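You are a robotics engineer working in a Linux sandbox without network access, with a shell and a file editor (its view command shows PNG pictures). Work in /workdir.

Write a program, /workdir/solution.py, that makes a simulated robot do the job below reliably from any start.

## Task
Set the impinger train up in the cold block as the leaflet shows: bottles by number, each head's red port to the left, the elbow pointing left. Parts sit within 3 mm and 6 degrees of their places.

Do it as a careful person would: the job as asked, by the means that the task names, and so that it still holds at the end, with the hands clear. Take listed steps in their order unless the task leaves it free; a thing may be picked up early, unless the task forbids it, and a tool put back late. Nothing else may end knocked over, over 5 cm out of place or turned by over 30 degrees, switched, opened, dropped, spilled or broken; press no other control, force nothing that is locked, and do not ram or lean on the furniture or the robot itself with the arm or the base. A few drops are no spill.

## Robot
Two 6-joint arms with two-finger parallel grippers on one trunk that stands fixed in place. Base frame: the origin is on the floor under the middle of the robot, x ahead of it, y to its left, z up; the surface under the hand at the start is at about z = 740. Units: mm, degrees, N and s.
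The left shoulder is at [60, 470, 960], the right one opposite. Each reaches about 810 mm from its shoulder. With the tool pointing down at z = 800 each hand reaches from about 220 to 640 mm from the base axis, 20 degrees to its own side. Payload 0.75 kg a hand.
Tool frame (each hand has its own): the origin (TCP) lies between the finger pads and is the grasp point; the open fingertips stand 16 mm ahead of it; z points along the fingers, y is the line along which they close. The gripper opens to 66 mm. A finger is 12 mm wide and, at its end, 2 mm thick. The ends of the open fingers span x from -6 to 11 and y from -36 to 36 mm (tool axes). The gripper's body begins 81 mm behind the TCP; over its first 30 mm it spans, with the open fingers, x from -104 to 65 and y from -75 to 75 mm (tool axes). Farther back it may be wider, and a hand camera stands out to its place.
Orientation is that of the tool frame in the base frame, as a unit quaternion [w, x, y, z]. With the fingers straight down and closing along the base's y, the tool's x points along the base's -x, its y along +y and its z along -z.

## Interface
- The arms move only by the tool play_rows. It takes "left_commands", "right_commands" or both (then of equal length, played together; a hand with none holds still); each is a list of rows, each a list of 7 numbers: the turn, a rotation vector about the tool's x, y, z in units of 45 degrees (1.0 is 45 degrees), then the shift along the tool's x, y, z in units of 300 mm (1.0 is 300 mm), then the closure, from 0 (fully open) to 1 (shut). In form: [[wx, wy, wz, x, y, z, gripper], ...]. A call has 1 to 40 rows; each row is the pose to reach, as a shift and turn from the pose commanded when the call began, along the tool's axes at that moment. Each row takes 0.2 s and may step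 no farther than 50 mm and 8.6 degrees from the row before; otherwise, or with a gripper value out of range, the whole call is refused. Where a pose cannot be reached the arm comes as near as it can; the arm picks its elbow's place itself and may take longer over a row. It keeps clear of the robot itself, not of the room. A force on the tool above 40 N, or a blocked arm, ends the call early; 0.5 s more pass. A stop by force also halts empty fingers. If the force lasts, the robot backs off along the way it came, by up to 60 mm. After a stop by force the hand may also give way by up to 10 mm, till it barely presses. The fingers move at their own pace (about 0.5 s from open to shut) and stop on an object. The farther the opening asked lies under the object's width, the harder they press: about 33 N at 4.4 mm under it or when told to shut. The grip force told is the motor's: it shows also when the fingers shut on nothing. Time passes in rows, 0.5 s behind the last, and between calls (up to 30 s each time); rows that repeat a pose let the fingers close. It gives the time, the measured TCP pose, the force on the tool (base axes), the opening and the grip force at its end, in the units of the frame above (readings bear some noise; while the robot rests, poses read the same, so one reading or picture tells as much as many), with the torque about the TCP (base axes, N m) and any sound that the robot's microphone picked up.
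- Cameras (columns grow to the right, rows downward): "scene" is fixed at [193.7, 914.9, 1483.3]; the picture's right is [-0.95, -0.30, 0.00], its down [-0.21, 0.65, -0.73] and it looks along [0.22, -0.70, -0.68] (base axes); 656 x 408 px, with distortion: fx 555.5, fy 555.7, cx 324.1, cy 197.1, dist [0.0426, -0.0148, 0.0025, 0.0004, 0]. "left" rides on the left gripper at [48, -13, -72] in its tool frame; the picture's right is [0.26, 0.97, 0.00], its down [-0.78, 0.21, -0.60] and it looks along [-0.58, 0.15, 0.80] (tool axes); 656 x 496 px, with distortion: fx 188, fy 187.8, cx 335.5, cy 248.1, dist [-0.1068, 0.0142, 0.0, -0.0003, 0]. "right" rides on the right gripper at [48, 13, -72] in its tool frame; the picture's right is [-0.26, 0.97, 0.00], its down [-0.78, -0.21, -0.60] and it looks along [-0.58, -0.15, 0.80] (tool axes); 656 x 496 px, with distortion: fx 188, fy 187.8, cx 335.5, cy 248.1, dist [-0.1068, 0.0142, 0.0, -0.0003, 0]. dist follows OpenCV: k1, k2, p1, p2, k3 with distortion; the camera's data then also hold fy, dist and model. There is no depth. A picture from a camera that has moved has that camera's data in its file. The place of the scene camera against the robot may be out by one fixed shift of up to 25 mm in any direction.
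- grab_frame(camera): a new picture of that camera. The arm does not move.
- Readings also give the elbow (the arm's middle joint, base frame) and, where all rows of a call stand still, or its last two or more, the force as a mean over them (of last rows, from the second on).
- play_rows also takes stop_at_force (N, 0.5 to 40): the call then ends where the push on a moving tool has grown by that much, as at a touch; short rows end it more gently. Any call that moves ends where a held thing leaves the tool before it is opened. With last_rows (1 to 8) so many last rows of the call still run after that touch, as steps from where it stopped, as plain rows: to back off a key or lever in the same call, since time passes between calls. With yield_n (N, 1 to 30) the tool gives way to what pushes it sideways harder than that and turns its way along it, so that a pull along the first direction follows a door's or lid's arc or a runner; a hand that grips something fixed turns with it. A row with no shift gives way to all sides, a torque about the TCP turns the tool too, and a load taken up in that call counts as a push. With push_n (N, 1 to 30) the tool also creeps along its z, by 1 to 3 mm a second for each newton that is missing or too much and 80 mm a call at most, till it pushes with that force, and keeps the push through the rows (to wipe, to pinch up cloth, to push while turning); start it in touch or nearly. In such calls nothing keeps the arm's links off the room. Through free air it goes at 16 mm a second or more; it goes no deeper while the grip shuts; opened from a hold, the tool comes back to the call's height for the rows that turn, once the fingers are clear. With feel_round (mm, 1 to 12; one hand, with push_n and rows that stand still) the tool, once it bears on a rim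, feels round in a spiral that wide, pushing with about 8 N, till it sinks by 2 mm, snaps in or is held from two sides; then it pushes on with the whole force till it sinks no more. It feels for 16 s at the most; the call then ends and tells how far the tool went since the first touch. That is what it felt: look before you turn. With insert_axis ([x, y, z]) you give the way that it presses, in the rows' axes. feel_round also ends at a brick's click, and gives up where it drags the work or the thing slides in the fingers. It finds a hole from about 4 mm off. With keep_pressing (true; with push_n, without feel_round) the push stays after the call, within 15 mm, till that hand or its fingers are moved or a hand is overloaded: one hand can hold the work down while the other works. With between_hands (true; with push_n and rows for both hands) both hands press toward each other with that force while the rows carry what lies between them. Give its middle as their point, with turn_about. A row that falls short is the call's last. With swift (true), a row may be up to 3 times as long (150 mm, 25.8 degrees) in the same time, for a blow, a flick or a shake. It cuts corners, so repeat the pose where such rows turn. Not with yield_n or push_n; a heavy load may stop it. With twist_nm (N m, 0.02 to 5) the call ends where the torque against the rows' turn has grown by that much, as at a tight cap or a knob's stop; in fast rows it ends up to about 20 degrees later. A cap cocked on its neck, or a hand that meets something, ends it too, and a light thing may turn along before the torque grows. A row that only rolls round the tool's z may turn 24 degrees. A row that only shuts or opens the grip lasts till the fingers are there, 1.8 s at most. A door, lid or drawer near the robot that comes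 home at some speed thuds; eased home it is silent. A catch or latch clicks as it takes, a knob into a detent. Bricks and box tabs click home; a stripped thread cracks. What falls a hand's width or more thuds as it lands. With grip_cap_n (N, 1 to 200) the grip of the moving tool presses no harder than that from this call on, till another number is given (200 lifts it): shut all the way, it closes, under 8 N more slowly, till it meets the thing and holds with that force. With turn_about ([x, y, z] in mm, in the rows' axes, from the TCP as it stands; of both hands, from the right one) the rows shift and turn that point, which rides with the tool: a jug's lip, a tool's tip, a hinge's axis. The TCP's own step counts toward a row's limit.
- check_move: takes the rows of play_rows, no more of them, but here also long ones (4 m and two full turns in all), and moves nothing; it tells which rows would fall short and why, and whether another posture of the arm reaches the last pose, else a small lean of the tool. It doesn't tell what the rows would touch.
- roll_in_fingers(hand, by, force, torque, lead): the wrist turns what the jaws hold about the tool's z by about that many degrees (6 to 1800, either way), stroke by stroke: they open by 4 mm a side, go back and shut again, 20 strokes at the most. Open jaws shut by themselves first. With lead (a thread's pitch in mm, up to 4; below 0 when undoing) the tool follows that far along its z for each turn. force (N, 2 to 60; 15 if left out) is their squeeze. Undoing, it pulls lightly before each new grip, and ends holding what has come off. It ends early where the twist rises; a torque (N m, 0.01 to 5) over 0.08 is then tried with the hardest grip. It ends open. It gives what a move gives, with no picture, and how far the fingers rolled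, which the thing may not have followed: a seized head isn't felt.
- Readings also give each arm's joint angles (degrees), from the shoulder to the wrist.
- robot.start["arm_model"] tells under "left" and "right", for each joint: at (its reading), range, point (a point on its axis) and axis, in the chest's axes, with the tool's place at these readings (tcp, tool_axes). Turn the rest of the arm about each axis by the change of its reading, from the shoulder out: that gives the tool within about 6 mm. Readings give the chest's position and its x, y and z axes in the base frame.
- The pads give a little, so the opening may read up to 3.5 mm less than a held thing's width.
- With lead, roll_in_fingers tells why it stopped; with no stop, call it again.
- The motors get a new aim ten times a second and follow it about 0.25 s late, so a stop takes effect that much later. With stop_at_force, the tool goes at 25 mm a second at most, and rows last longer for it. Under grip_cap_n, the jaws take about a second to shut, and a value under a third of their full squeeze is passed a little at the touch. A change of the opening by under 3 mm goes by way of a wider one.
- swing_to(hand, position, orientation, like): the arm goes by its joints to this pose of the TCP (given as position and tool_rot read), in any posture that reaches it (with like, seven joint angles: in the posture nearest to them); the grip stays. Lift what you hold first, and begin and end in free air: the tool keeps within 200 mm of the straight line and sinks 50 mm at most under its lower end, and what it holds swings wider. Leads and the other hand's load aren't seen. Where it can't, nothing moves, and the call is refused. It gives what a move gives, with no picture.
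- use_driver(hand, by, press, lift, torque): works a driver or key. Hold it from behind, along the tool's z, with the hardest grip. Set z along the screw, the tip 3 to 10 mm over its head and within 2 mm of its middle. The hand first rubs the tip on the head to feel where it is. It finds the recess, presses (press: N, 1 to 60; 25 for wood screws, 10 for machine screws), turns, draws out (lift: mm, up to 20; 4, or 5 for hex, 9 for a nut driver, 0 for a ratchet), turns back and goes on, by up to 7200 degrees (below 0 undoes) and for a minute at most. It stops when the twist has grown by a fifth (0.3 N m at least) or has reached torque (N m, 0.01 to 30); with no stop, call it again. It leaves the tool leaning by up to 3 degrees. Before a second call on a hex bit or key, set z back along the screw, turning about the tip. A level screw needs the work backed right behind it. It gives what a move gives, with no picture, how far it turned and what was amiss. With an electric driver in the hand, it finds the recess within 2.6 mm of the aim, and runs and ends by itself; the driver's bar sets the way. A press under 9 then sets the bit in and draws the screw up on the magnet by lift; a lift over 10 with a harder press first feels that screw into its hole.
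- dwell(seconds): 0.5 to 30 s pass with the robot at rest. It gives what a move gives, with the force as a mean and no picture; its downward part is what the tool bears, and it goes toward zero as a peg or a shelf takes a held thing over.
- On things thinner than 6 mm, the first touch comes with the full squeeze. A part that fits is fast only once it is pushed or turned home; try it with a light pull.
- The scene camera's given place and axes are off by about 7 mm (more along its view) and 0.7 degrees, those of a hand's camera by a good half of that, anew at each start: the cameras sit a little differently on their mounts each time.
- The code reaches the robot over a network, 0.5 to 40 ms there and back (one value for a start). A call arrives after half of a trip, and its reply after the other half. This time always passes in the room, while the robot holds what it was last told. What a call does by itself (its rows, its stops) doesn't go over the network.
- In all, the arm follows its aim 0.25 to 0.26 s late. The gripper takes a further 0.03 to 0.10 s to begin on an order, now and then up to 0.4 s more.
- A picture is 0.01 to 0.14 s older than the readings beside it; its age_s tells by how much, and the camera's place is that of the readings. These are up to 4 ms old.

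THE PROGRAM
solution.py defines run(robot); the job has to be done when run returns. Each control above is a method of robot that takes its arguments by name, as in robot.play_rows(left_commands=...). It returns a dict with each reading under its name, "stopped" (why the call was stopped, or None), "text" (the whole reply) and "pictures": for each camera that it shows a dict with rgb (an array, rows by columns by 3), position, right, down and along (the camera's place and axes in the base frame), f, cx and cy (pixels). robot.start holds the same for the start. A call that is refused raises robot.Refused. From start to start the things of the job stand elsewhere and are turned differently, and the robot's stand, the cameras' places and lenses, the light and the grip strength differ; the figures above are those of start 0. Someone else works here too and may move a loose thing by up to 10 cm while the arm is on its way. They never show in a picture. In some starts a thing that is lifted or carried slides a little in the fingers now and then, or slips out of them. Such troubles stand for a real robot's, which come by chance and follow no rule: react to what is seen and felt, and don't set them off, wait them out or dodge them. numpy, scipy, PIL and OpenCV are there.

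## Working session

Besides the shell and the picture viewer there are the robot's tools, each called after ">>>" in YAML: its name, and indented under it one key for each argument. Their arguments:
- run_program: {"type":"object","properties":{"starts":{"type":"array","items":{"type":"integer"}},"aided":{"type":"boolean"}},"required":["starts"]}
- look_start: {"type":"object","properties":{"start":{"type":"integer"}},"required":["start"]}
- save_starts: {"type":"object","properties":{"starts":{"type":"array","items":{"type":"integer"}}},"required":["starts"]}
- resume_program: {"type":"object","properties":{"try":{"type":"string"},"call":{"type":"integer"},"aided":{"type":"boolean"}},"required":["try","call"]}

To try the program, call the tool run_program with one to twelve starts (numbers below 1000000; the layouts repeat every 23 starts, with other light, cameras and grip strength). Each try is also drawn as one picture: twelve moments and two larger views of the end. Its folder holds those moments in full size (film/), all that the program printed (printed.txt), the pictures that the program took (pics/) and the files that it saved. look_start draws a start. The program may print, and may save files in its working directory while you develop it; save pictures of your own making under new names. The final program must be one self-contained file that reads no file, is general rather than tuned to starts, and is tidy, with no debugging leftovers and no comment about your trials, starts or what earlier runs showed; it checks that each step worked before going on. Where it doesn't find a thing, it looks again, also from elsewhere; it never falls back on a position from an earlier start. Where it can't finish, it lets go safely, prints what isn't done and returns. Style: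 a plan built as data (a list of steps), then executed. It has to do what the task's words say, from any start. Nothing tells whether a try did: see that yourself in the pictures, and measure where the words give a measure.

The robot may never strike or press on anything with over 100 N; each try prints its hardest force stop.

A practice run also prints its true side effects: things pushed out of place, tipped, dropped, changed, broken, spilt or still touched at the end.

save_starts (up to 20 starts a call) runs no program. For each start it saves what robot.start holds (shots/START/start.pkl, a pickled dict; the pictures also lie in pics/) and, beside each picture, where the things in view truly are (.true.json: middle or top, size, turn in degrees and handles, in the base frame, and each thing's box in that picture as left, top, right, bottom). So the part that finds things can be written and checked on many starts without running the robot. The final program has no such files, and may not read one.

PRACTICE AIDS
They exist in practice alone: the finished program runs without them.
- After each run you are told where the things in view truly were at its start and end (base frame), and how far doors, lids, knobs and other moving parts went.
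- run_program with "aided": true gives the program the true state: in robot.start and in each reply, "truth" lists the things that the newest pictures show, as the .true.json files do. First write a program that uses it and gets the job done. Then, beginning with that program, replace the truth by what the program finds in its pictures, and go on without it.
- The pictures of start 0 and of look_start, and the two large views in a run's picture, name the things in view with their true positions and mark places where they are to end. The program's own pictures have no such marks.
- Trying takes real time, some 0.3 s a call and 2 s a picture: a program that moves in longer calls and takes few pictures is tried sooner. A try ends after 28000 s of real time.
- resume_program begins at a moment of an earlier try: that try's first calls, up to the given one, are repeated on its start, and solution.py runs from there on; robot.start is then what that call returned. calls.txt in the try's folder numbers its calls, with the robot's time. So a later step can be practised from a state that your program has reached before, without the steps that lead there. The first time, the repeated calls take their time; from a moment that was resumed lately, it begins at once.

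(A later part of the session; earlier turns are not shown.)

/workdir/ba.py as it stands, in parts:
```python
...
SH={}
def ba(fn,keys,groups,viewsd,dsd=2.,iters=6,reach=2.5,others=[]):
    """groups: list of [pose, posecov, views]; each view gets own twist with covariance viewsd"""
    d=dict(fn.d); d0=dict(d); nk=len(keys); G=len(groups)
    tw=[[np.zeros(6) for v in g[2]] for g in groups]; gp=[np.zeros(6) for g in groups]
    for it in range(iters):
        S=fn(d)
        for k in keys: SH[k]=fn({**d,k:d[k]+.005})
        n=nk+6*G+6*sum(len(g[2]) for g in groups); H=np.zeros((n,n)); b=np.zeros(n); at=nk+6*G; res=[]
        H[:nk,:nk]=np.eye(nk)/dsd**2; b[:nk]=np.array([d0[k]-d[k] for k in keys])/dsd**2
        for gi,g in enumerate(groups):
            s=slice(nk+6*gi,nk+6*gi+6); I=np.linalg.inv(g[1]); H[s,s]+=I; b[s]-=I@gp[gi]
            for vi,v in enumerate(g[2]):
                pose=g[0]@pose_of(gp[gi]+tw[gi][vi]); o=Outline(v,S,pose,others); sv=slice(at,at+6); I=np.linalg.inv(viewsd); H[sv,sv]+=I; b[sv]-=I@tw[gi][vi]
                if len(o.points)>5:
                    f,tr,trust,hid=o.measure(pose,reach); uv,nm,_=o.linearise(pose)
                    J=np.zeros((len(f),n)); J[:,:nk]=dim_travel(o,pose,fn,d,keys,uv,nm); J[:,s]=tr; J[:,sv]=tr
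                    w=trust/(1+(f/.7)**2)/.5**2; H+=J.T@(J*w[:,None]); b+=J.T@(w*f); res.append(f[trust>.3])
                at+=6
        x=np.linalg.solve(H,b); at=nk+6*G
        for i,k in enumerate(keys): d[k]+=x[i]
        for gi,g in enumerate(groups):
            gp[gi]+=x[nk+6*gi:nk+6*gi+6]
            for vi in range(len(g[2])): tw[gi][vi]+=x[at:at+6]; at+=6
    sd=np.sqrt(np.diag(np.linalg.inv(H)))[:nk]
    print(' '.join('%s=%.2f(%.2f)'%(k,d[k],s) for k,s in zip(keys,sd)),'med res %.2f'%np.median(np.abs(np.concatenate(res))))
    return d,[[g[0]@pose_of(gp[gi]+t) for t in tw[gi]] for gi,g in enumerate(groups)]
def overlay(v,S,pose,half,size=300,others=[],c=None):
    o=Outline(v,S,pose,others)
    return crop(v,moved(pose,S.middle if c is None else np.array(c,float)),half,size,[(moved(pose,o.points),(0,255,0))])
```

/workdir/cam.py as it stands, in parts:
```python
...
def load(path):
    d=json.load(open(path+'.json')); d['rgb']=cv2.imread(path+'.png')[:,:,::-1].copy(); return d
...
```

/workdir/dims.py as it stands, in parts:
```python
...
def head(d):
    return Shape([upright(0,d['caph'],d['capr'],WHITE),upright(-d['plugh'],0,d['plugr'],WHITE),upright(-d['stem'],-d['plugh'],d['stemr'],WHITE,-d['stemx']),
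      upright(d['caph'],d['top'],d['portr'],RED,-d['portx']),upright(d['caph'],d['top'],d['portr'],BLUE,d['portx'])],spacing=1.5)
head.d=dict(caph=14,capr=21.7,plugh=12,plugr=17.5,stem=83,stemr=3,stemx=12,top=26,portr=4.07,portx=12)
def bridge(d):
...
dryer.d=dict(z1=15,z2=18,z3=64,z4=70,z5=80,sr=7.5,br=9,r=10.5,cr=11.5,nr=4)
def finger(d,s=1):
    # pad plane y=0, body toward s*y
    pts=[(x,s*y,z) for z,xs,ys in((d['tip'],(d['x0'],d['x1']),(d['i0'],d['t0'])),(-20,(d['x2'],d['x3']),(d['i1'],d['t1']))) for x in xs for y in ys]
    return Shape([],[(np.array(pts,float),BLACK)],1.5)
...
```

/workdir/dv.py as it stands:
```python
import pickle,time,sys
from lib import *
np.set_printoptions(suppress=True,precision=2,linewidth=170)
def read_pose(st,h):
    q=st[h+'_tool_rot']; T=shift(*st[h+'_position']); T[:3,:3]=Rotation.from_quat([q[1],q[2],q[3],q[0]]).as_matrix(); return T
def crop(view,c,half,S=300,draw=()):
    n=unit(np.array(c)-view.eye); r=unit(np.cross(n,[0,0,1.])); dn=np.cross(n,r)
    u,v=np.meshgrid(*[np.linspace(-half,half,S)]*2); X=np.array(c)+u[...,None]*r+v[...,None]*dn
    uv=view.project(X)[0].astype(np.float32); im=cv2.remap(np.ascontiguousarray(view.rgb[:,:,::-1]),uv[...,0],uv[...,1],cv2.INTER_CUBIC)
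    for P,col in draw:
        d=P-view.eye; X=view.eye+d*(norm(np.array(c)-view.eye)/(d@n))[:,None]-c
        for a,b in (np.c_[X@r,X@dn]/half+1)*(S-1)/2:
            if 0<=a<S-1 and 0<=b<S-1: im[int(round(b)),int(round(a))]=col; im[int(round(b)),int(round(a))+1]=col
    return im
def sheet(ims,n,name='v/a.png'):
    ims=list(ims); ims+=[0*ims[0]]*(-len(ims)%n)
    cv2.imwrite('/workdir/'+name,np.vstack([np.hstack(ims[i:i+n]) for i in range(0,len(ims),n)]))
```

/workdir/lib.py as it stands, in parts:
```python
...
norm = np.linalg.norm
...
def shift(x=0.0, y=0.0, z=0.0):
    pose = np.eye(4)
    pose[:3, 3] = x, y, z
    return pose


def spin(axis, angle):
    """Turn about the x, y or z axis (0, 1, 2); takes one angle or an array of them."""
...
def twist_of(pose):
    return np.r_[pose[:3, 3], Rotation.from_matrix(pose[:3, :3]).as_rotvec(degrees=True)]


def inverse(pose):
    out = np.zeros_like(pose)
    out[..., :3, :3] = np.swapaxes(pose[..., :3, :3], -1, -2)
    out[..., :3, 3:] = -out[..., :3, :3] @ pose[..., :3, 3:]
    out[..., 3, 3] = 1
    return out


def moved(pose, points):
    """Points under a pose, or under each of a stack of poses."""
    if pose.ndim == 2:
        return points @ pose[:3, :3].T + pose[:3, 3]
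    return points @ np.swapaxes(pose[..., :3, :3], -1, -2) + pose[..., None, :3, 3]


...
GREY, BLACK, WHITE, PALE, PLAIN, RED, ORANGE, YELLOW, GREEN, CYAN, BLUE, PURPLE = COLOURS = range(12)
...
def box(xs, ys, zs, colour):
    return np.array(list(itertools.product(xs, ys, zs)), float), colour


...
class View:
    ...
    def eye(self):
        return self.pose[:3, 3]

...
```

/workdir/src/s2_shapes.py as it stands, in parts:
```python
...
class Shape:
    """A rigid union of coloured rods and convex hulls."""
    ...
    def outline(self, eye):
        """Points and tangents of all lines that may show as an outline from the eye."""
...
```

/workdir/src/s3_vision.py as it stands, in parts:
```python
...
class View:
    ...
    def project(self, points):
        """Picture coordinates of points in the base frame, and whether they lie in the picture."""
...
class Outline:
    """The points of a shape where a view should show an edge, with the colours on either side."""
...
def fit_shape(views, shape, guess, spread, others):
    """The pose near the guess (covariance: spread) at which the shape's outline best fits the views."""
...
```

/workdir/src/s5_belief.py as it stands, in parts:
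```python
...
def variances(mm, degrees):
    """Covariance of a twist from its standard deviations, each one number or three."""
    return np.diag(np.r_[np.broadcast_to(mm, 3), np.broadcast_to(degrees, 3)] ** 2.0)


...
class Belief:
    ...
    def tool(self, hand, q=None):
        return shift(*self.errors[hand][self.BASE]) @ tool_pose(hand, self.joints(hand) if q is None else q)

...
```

View /workdir/v/b.png

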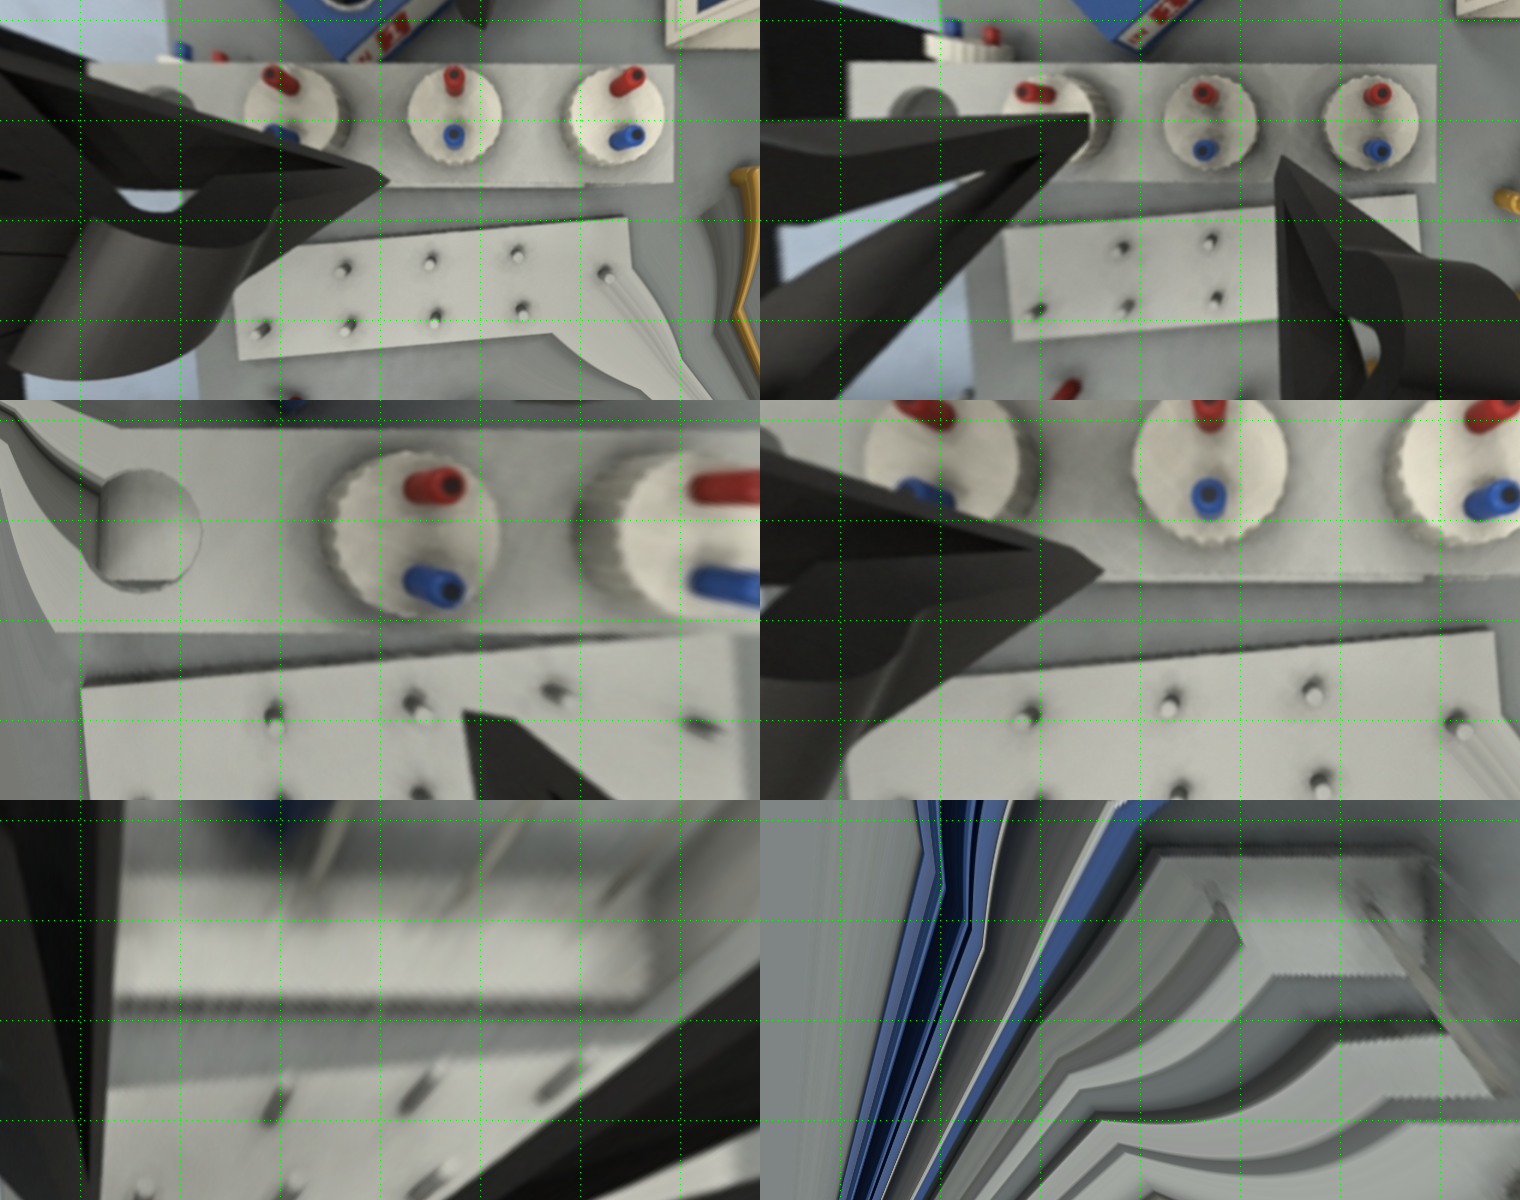

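View /workdir/v/c.png

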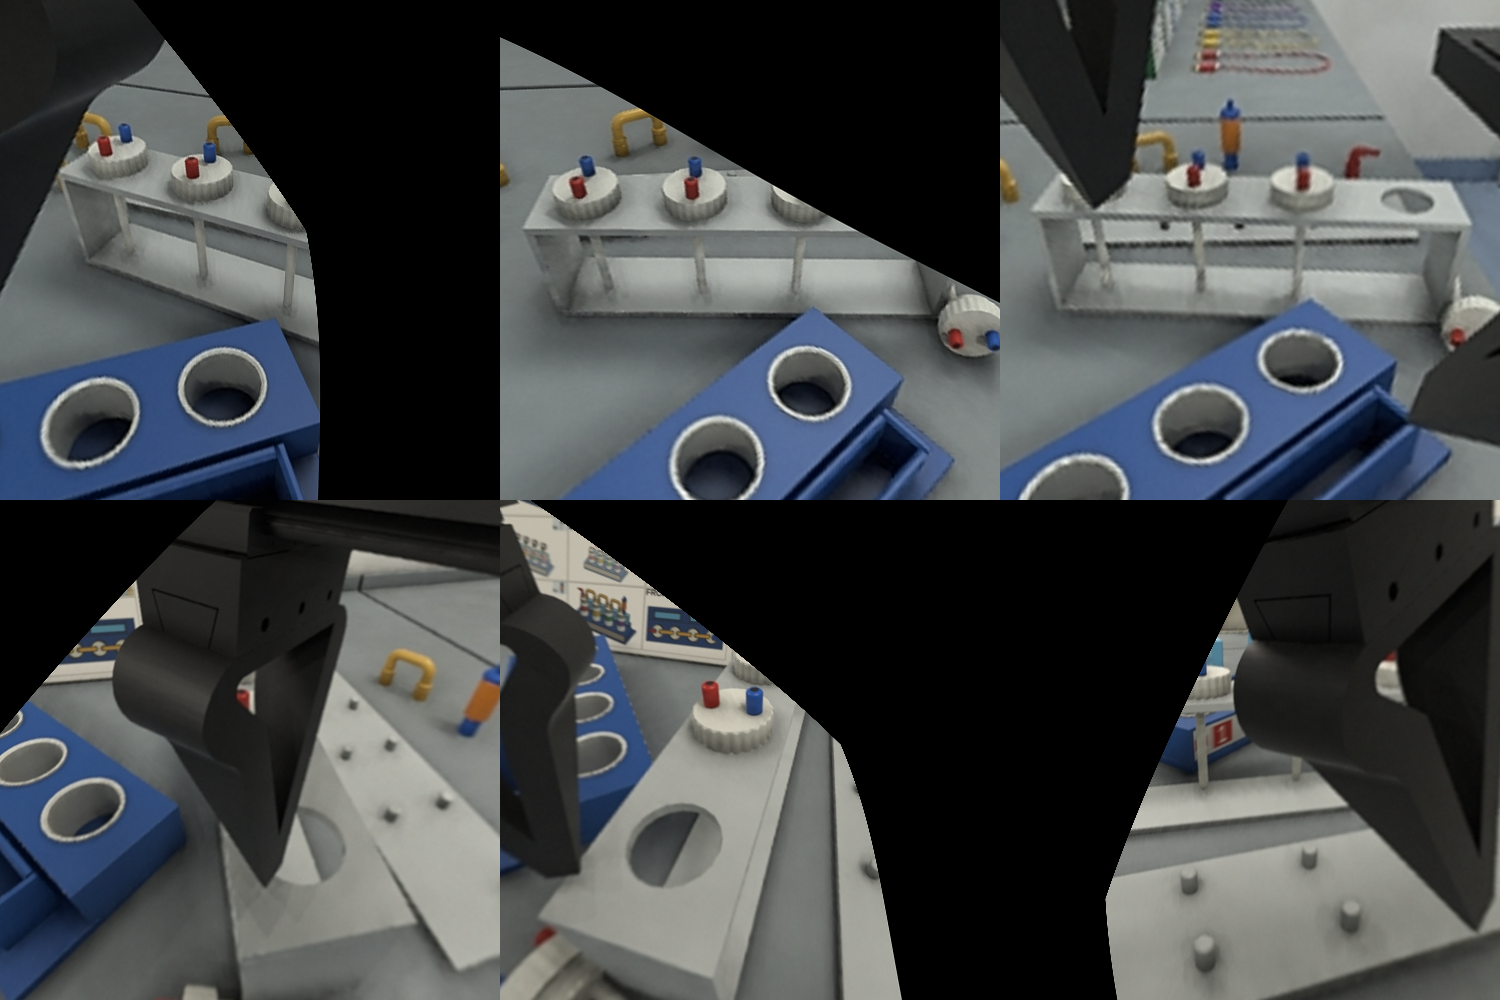

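```bash
cd /workdir; cat >> dims.py <<'E'
def rack(d):
    x=d['x'];y=d['y'];z=d['z']
    return Shape([],[box((-x,x),(-y,y),(z-d['t'],z),PALE),box((-x,x),(-y,y),(0,d['b']),PALE)]+[box((s*(x-d['w']),s*x),(-y,y),(0,z),PALE) for s in(-1,1)],5.0)
rack.d=dict(x=147,y=30,z=93,t=4,b=6,w=5)
def board(d):
    return Shape([],[box((-d['x'],d['x']),(-d['y'],d['y']),(0,d['z']),PALE)],5.0)
board.d=dict(x=165,y=45,z=8)
E
cat > b5.py <<'E'
from ba import *
import dims
V,B=pickle.load(open('views007.pkl','rb'))
ims=[]; vs=variances(.7,.15)
def at(x,y,z,yaw): return shift(x,y,z)@spin(2,yaw)
st=variances((1,1,3),(.05,.05,1))
def do(fn,groups,half,fix=(),pick=(),c=None,**k):
    d,P=ba(fn,[k for k in fn.d if k not in fix],groups,vs,iters=8,**k); S=fn(d); print('  ',twist_of(inverse(groups[0][0])@P[0][0]))
    for i in pick: ims.append(overlay(groups[0][2][i],S,P[0][i],half,300,c=c,others=k.get('others',[])))
    return S,P[0][0]
R=V['rackhead']
RK,RP=do(dims.rack,[[at(471,-105,740,-5),variances((1,1,1),(.05,.05,1)),R[::2]+V['block'][:14]+V['head']]],170,pick=(4,13,15))
do(dims.bridge,[[at(577,-328,738,25),st,V['bridge tube']]],42,fix=['x'])
do(dims.elbow,[[at(342,-309,739,-14)@shift(10),st,V['inlet elbow']]],30)
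do(dims.dryer,[[at(488,-342,738,0),st,V['drying tube']]],45)
S=dims.head({**dims.head.d,'caph':12.5,'top':24.5}); best=None
H=V['head'][1:]
for az in range(-30,31,10):
  for roll in range(0,360,20):
    T=shift(307,-69,756)@spin(2,100+az)@spin(1,79)@spin(2,roll)@shift(z=28.5)
    P=moved(T,np.array([[-12,0,20],[12,0,20.]])); sc=0
    for v in H:
        uv=v.project(P)[0]
        for c,u in zip((RED,BLUE),uv):
            m=np.argwhere(v.labels==c)[:,::-1]; sc+=min(norm(m-u,axis=1).min(),15)
    if best is None or sc<best[0]: best=(sc,T,az,roll)
print(best[0],best[2:]); f=fit_shape(H,S,best[1],variances(4,8),[(RK,RP)]); f=fit_shape(H,S,f.pose,variances(2,3),[(RK,RP)]); print(f.support,f.count,f.pose)
dims.head.d.update(caph=12.5,top=24.5)
do(dims.head,[[f.pose,variances(2,3),H]]+[[at(x,y,833,-95),st,R[k:k+8]] for x,y,k in((434,-102,0),(508,-108,8),(581,-115,16))],62,fix=['portx'],pick=(1,4,5),others=[(RK,RP)])
for v in V['grip']:
    if v.w>60 or 10<v.w<20:
        draw=[]
        for s in(-1,1):
            F=dims.finger(dims.finger.d,s); T=v.tool@shift(y=s*v.w/2); draw.append((moved(T,F.outline(v.eye)[0]),(0,255,0)))
        u=v.project(moved(v.tool,np.zeros((1,3))))[0][0].astype(int); im=cv2.resize(np.clip(v.rgb[u[1]-50:u[1]+50,u[0]-110:u[0]+115,::-1]*1.7,0,255).astype(np.uint8),None,fx=4,fy=4,interpolation=cv2.INTER_CUBIC)
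        for P,c in draw:
            for a,b in (v.project(P)[0]-u+[110,50])*4+1.5: cv2.circle(im,(int(a),int(b)),0,c)
        V.setdefault('f',[]).append(im)
sheet(ims,6,'v/b.png'); sheet(V['f'],2,'v/c.png'); cv2.imwrite('v/a.png',np.vstack([cv2.imread('v/b.png'),cv2.imread('v/c.png')]))
E
python b5.py
```

```text
x=147.68(0.13) y=29.87(0.03) z=86.80(0.09) t=0.01(0.02) b=0.01(0.04) w=5.48(0.20) med res 0.10
   [ 0.8  -0.38  5.47  0.08  0.01 -0.1 ]Traceback (most recent call last):
  File "/workdir/b5.py", line 12, in <module>
    RK,RP=do(dims.rack,[[at(471,-105,740,-5),variances((1,1,1),(.05,.05,1)),R[::2]+V['block'][:14]+V['head']]],170,pick=(4,13,15))
          ~~^^^^^^^^^^^^^^^^^^^^^^^^^^^^^^^^^^^^^^^^^^^^^^^^^^^^^^^^^^^^^^^^^^^^^^^^^^^^^^^^^^^^^^^^^^^^^^^^^^^^^^^^^^^^^^^^^^^^^^
  File "/workdir/b5.py", line 9, in do
    for i in pick: ims.append(overlay(groups[0][2][i],S,P[0][i],half,300,c=c,others=k.get('others',[])))
                              ~~~~~~~^^^^^^^^^^^^^^^^^^^^^^^^^^^^^^^^^^^^^^^^^^^^^^^^^^^^^^^^^^^^^^^^^^
  File "/workdir/ba.py", line 38, in overlay
    return crop(v,moved(pose,S.middle if c is None else np.array(c,float)),half,size,[(moved(pose,o.points),(0,255,0))])
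  File "/workdir/dv.py", line 13, in crop
    if 0<=a<S-1 and 0<=b<S-1: im[int(round(b)),int(round(a))]=col; im[int(round(b)),int(round(a))+1]=col
                                                                   ~~^^^^^^^^^^^^^^^^^^^^^^^^^^^^^^^
IndexError: index 300 is out of bounds for axis 1 with size 300
```

View /workdir/v/a.png

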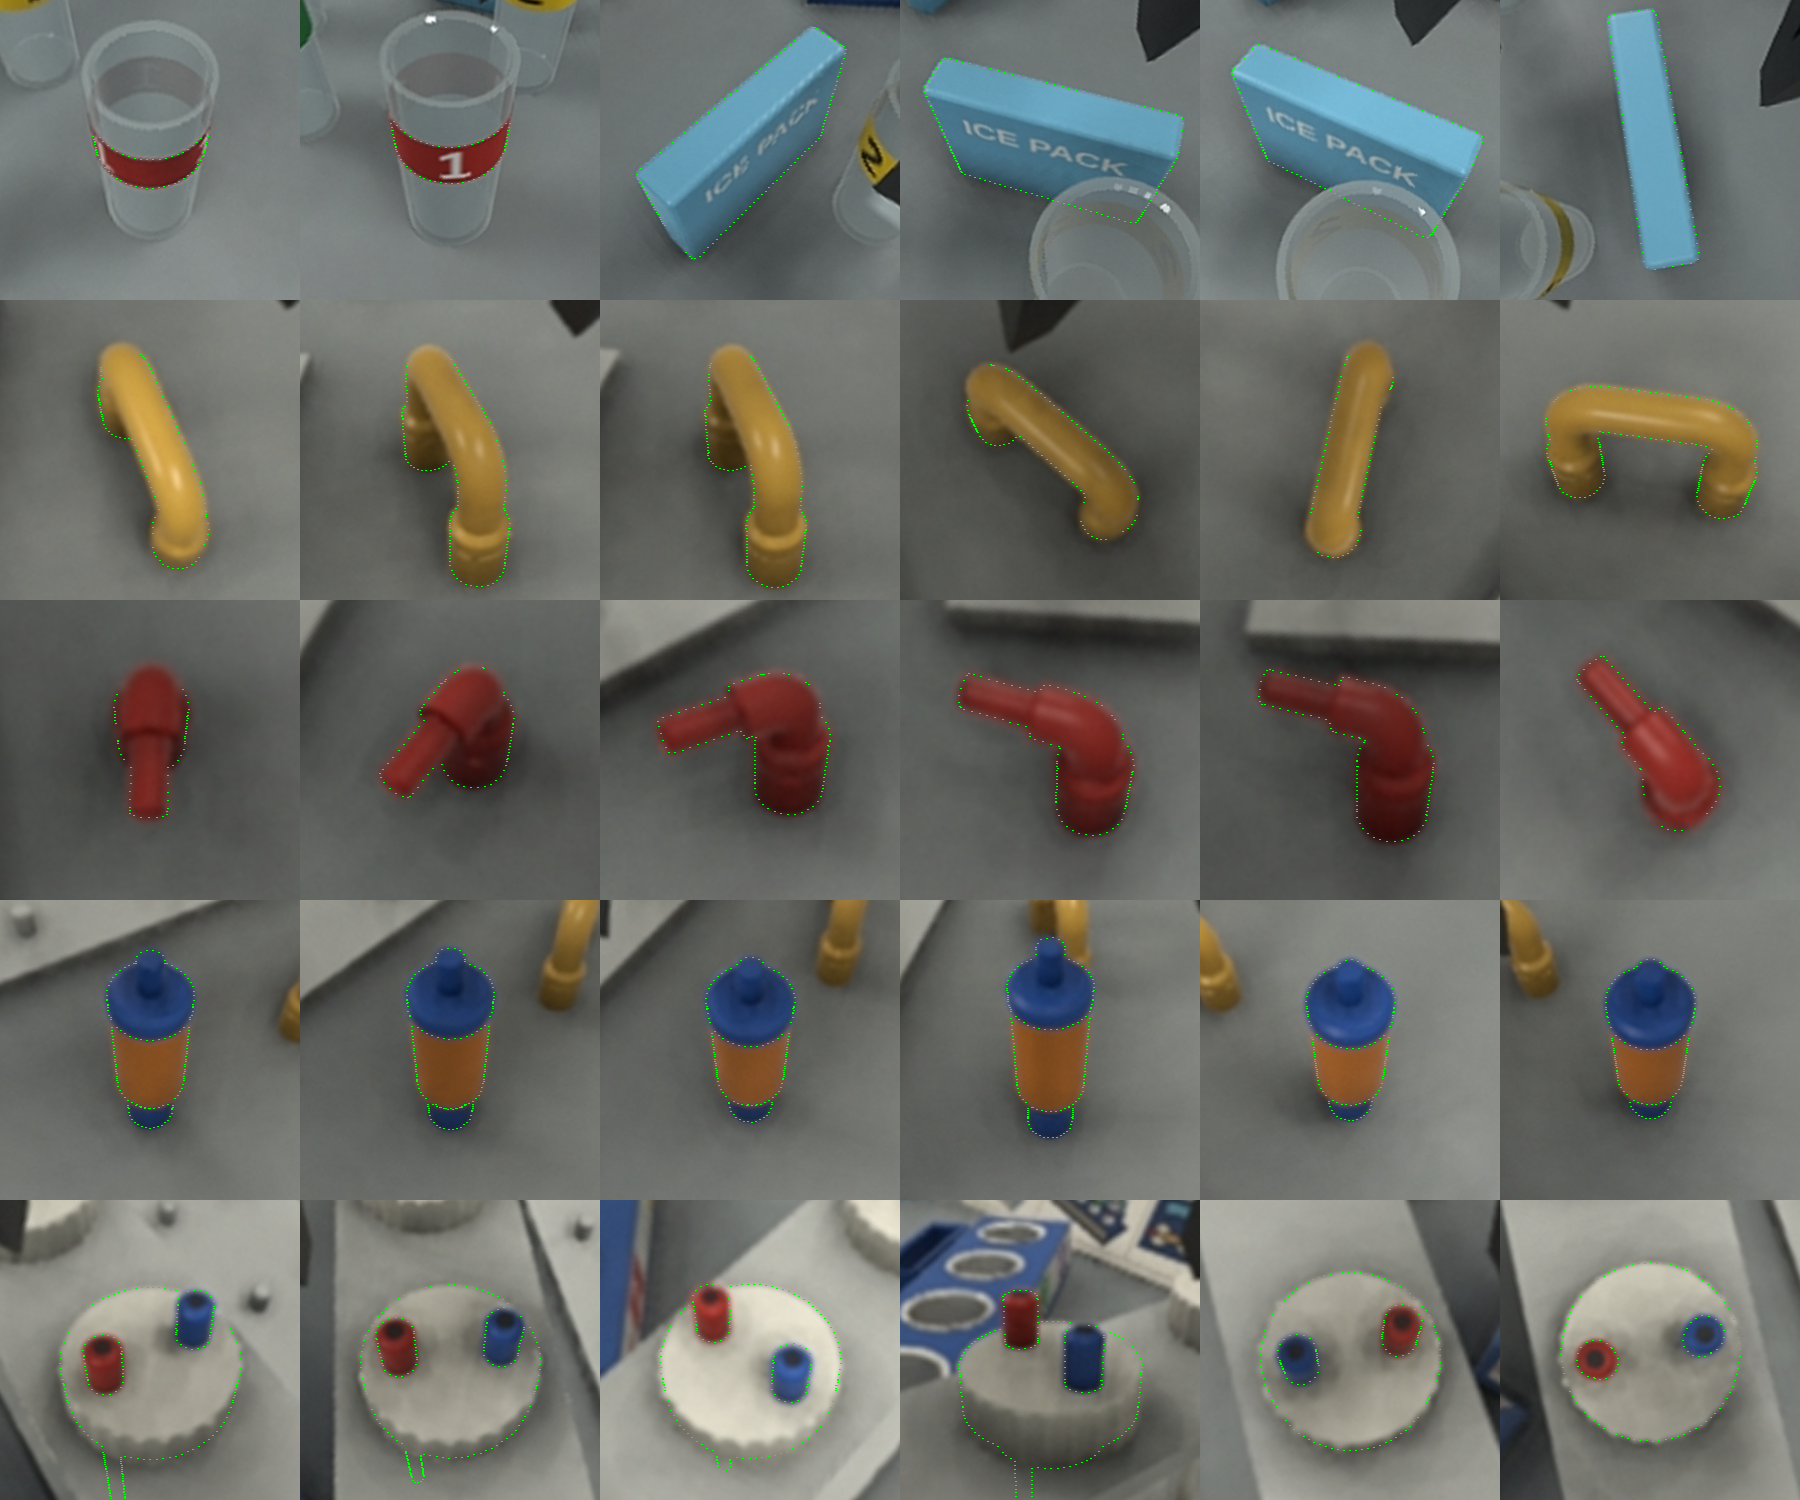

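```bash
cd /workdir; sed -i 's/if 0<=a<S-1 and/if 0<=a<S-2 and/' dv.py; python - <<'E'
s=open('dims.py').read()
s=s.replace("box((-x,x),(-y,y),(z-d['t'],z),PALE),box((-x,x),(-y,y),(0,d['b']),PALE)]+[box((s*(x-d['w']),s*x),(-y,y),(0,z),PALE)","box((-x,x),(-y,y),(z-.3,z),PALE),box((-x,x),(-y,y),(z-4,z-.3),GREY),box((-x,x),(-y,y),(0,6),PLAIN)]+[box((s*(x-5),s*x),(-y,y),(0,z-1),GREY)").replace("z=93,t=4,b=6,w=5","z=93")
open('dims.py','w').write(s)
E
python b5.py
```

```text
x=148.05(0.15) y=29.98(0.03) z=92.26(0.91) med res 0.14
   [ 0.99 -0.61 -0.36  0.03 -0.03 -0.06]
sh=18.77(0.27) sr=7.75(0.03) bend=10.87(0.26) bar=41.56(0.21) r=5.76(0.03) med res 0.09
   [ 0.55 -1.07  0.15 -0.1  -0.03  0.15]
sh=18.77(0.39) sr=7.61(0.05) bend=6.34(0.29) bar=31.72(0.26) r=5.23(0.06) neck=11.62(0.12) tip=26.34(0.15) tr=3.35(0.04) med res 0.15
   [ 0.25 -0.71  0.77  0.08  0.01  0.21]
z1=15.76(0.27) z2=22.08(0.29) z3=61.73(0.39) z4=66.39(0.40) z5=79.04(0.46) sr=8.03(0.09) br=8.12(0.16) r=10.92(0.06) cr=11.30(0.06) nr=3.44(0.08) med res 0.08
   [-0.54 -0.21  0.95  0.08 -0.01  0.  ]
39.46525532893241 (-30, 100)
0.7146401985111662 864 [[ -0.93   0.17   0.34 315.84]
 [  0.28  -0.27   0.92 -41.92]
 [  0.24   0.95   0.2  761.38]
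 [  0.     0.     0.     1.  ]]
caph=10.13(0.11) capr=21.08(0.03) plugh=13.79(0.15) plugr=16.93(0.08) stem=82.71(0.28) stemr=2.88(0.03) stemx=9.30(0.10) top=22.02(0.11) portr=4.09(0.01) med res 0.27
   [-0.39  4.81  1.89  0.42  1.67 -0.46]
```

View /workdir/v/a.png

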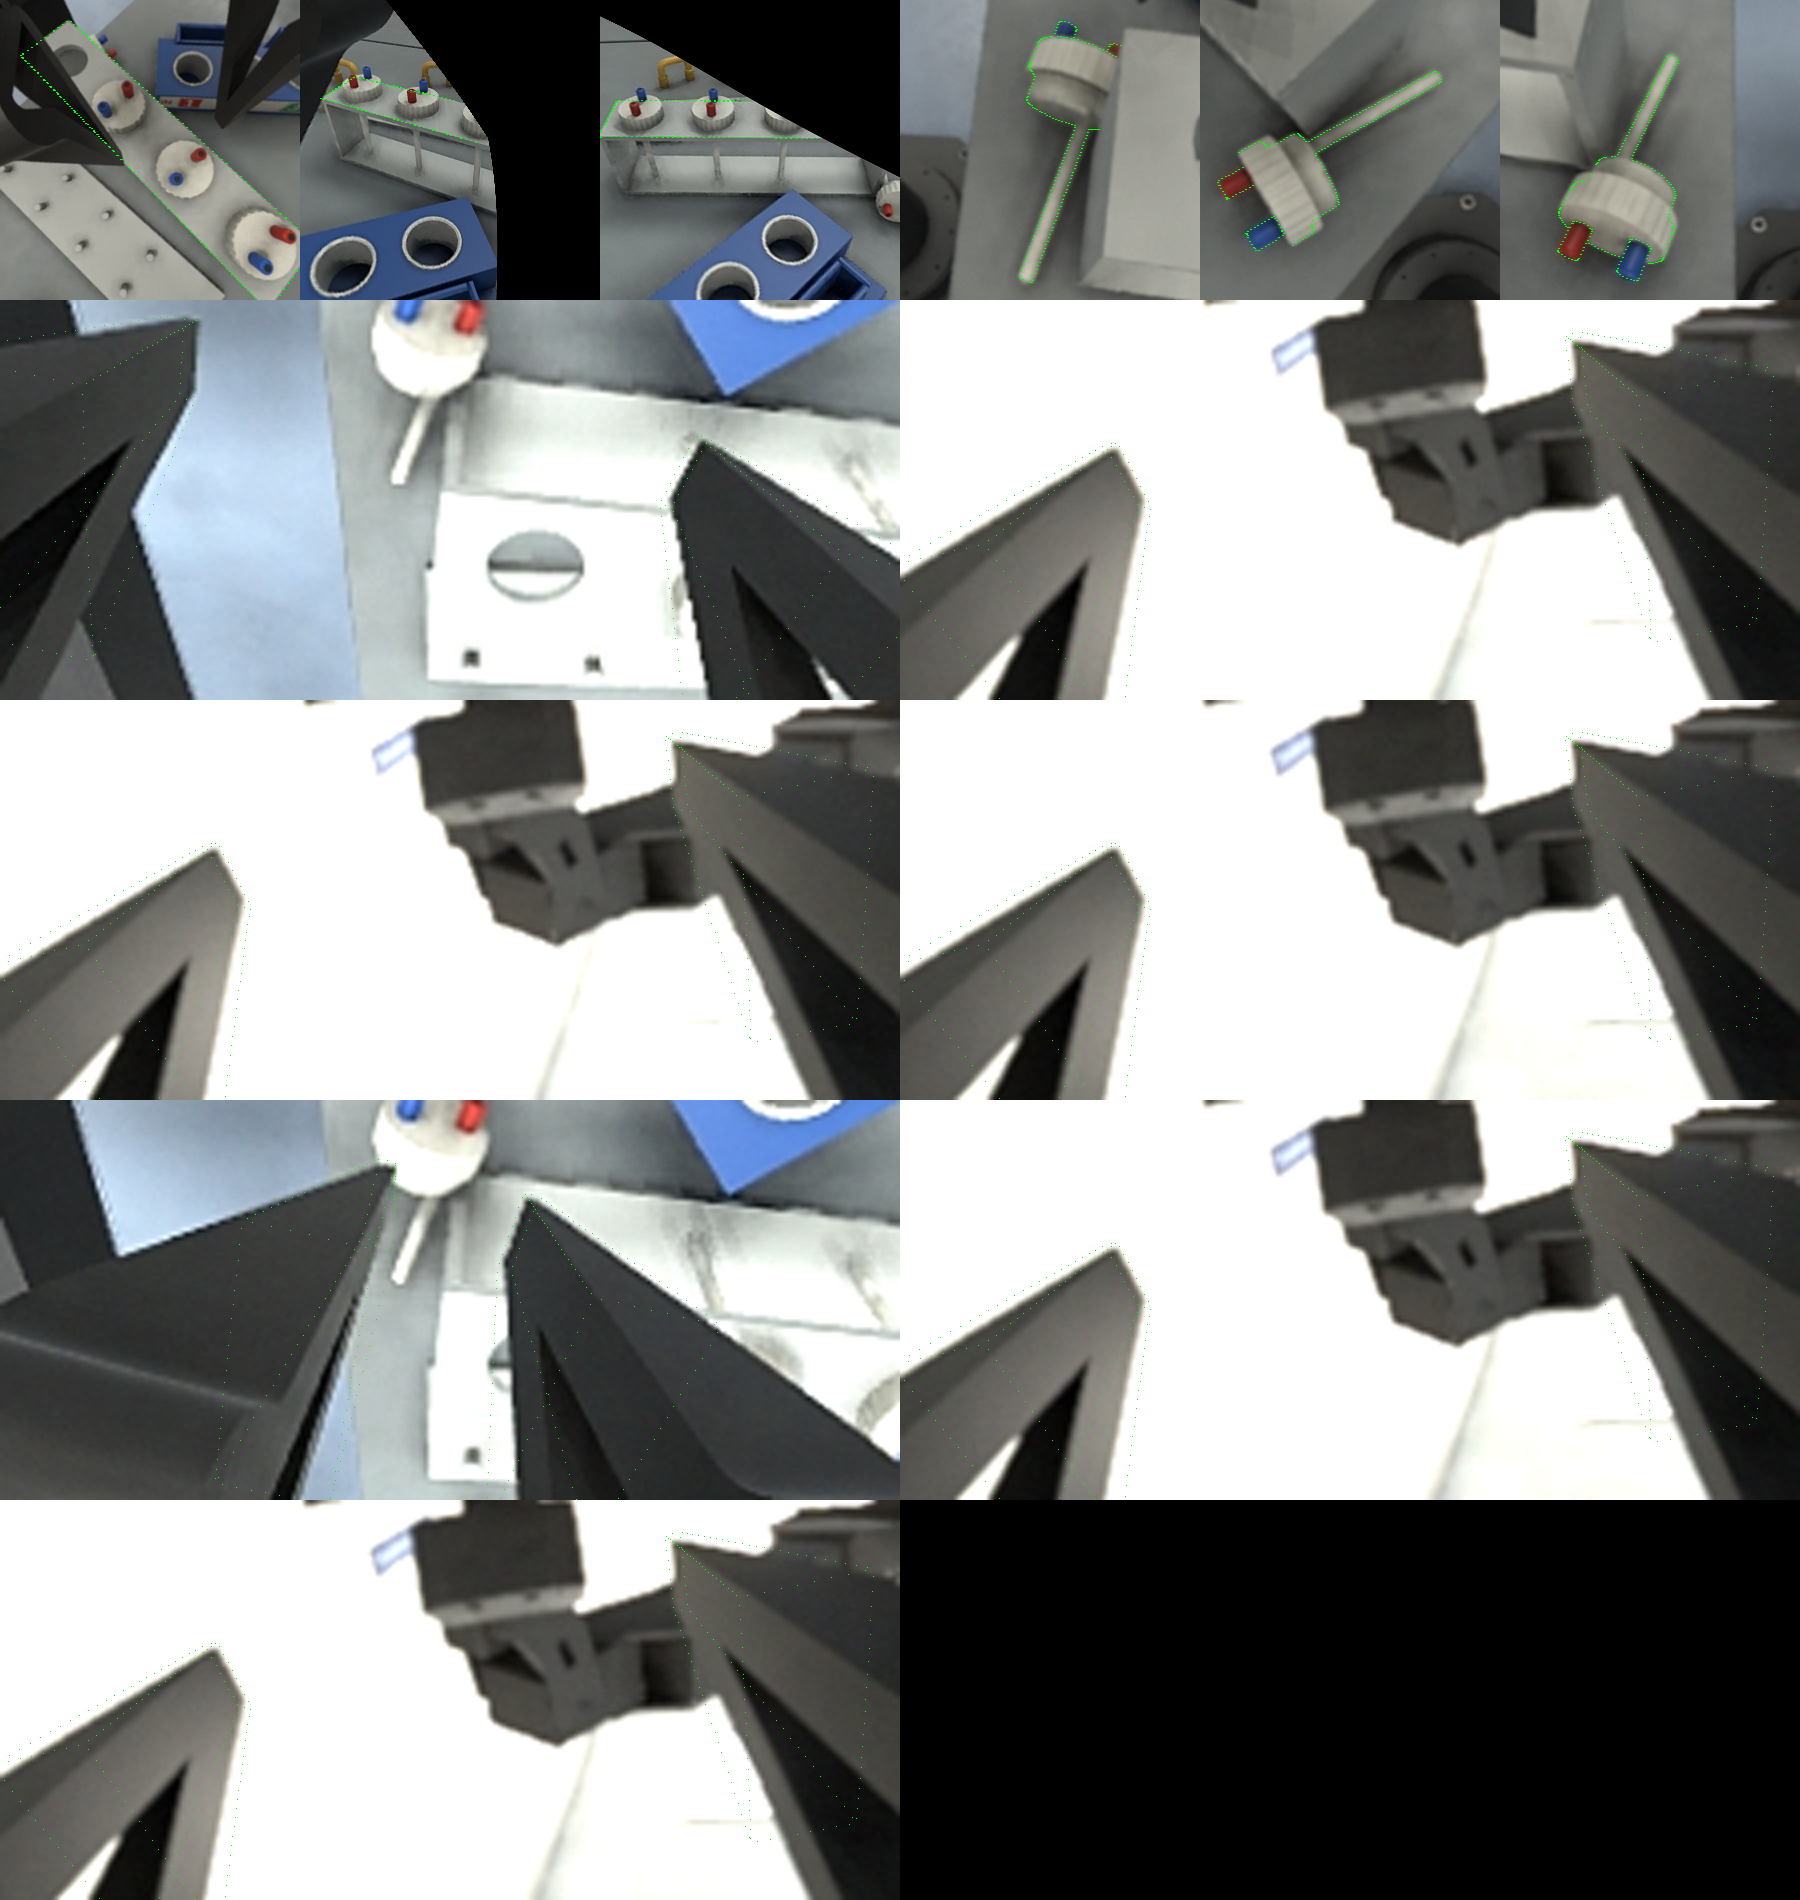

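```bash
cd /workdir; python - <<'E'
s=open('ba.py').read()
s=s.replace("""        S=fn(d)
        for k in keys: SH[k]=fn({**d,k:d[k]+.005})
""","").replace("""            s=slice(nk+6*gi""","""            S=fn(d,*g[3:])
            for k in keys: SH[k]=fn({**d,k:d[k]+.005},*g[3:])
            s=slice(nk+6*gi""")
open('ba.py','w').write(s)
s=open('dims.py').read()
s=s[:s.index('def finger')]+s[s.index('def rack'):]+'''
def finger(d,w):
    H=[]
    for s in(-1,1):
        pts=[(x,s*(y+w/2),z) for z,xs,ys in((d['tip'],(d['x0'],d['x1']),(d['i0'],d['t0'])),(-16,(d['x2'],d['x3']),(d['i1'],d['t1']))) for x in xs for y in ys]
        H.append((np.array(pts,float),BLACK))
        pts=[(x,s*(y+w/2),z) for z,xs,ys in((-12,(-14,19),(-2,15)),(-60,(-26,30),(-2,34))) for x in xs for y in ys]
        H.append((np.array(pts,float),PLAIN))
    return Shape([],H,1.5)
finger.d=dict(tip=16,x0=-3.5,x1=8.5,t0=2,i0=0,x2=-12,x3=17,t1=14,i1=0)
'''
s=s.replace("-d['stemx'])","-d['stemx'],d['stemy'])").replace("stemx=12","stemy=0,stemx=11")
open('dims.py','w').write(s)
E
cat > b6.py <<'E'
from ba import *
import dims
V,B=pickle.load(open('views007.pkl','rb'))
T=np.array([[-0.93,0.17,0.34,315.84],[0.28,-0.27,0.92,-41.92],[0.24,0.95,0.2,761.38],[0,0,0,1]]); T[:3,:3]=Rotation.from_matrix(T[:3,:3]).as_matrix()
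RK=dims.rack({**dims.rack.d,'x':148,'z':92.3}); RP=shift(471,-105,740)@spin(2,-5)@shift(1,-.6)
dims.head.d.update(caph=13,top=25)
T=fit_shape(V['head'][1:],dims.head(dims.head.d),T,variances(3,4),[(RK,RP)]).pose
d,P=ba(dims.head,[k for k in dims.head.d if k!='portx'],[[T,variances(2,3),V['head'][1:]]],variances(.7,.15),iters=10,others=[(RK,RP)]); print(P[0][0], moved(P[0][0],np.array([0,0,-28.5])))
S=dims.head(d); ims=[overlay(V['head'][1+i],S,P[0][i],60,450,[(RK,RP)]) for i in(1,3,4,5)]
groups=[]
for v in V['grip']+V['block'][::3]:
    if v.h=='right' and v in V['grip'][2:]: continue
    v.pose=inverse(v.tool)@v.pose; groups.append([np.eye(4),variances(.15,.1),[v],v.w])
print([g[3] for g in groups])
d,P=ba(dims.finger,list(dims.finger.d),groups,variances(.05,.05),iters=12,reach=4)
for k in(0,1,3,5):
    v=groups[k][2][0]; v.rgb=np.clip(v.rgb*1.5,0,255).astype(np.uint8); o=Outline(v,dims.finger(d,v.w),P[k][0],[])
    ims.append(crop(v,(0,0,0),55,450,[(o.points,(0,255,0))]))
sheet(ims,4)
E
python b6.py
```

```text
caph=14.15(0.12) capr=21.83(0.08) plugh=10.26(0.12) plugr=17.33(0.09) stem=80.31(0.32) stemr=2.92(0.03) stemy=0.13(0.46) stemx=9.17(0.15) top=26.33(0.14) portr=4.19(0.04) med res 0.18
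[[ -0.95   0.11   0.3  316.01]
 [  0.27  -0.25   0.93 -44.19]
 [  0.18   0.96   0.2  762.2 ]
 [  0.     0.     0.     1.  ]] [307.33 -70.7  756.39]
[65.9, 65.9, 50.0, 33.2, 17.0, 0.3, 65.9, 65.9, 65.9, 65.9, 65.9, 65.9, 66.3, 66.3, 66.3, 66.3, 66.3]
tip=13.91(0.20) x0=-0.88(0.14) x1=9.03(0.11) t0=1.07(0.16) i0=-0.38(0.07) x2=-10.55(0.45) x3=15.08(0.34) t1=14.47(1.01) i1=2.10(0.26) med res 0.12
```

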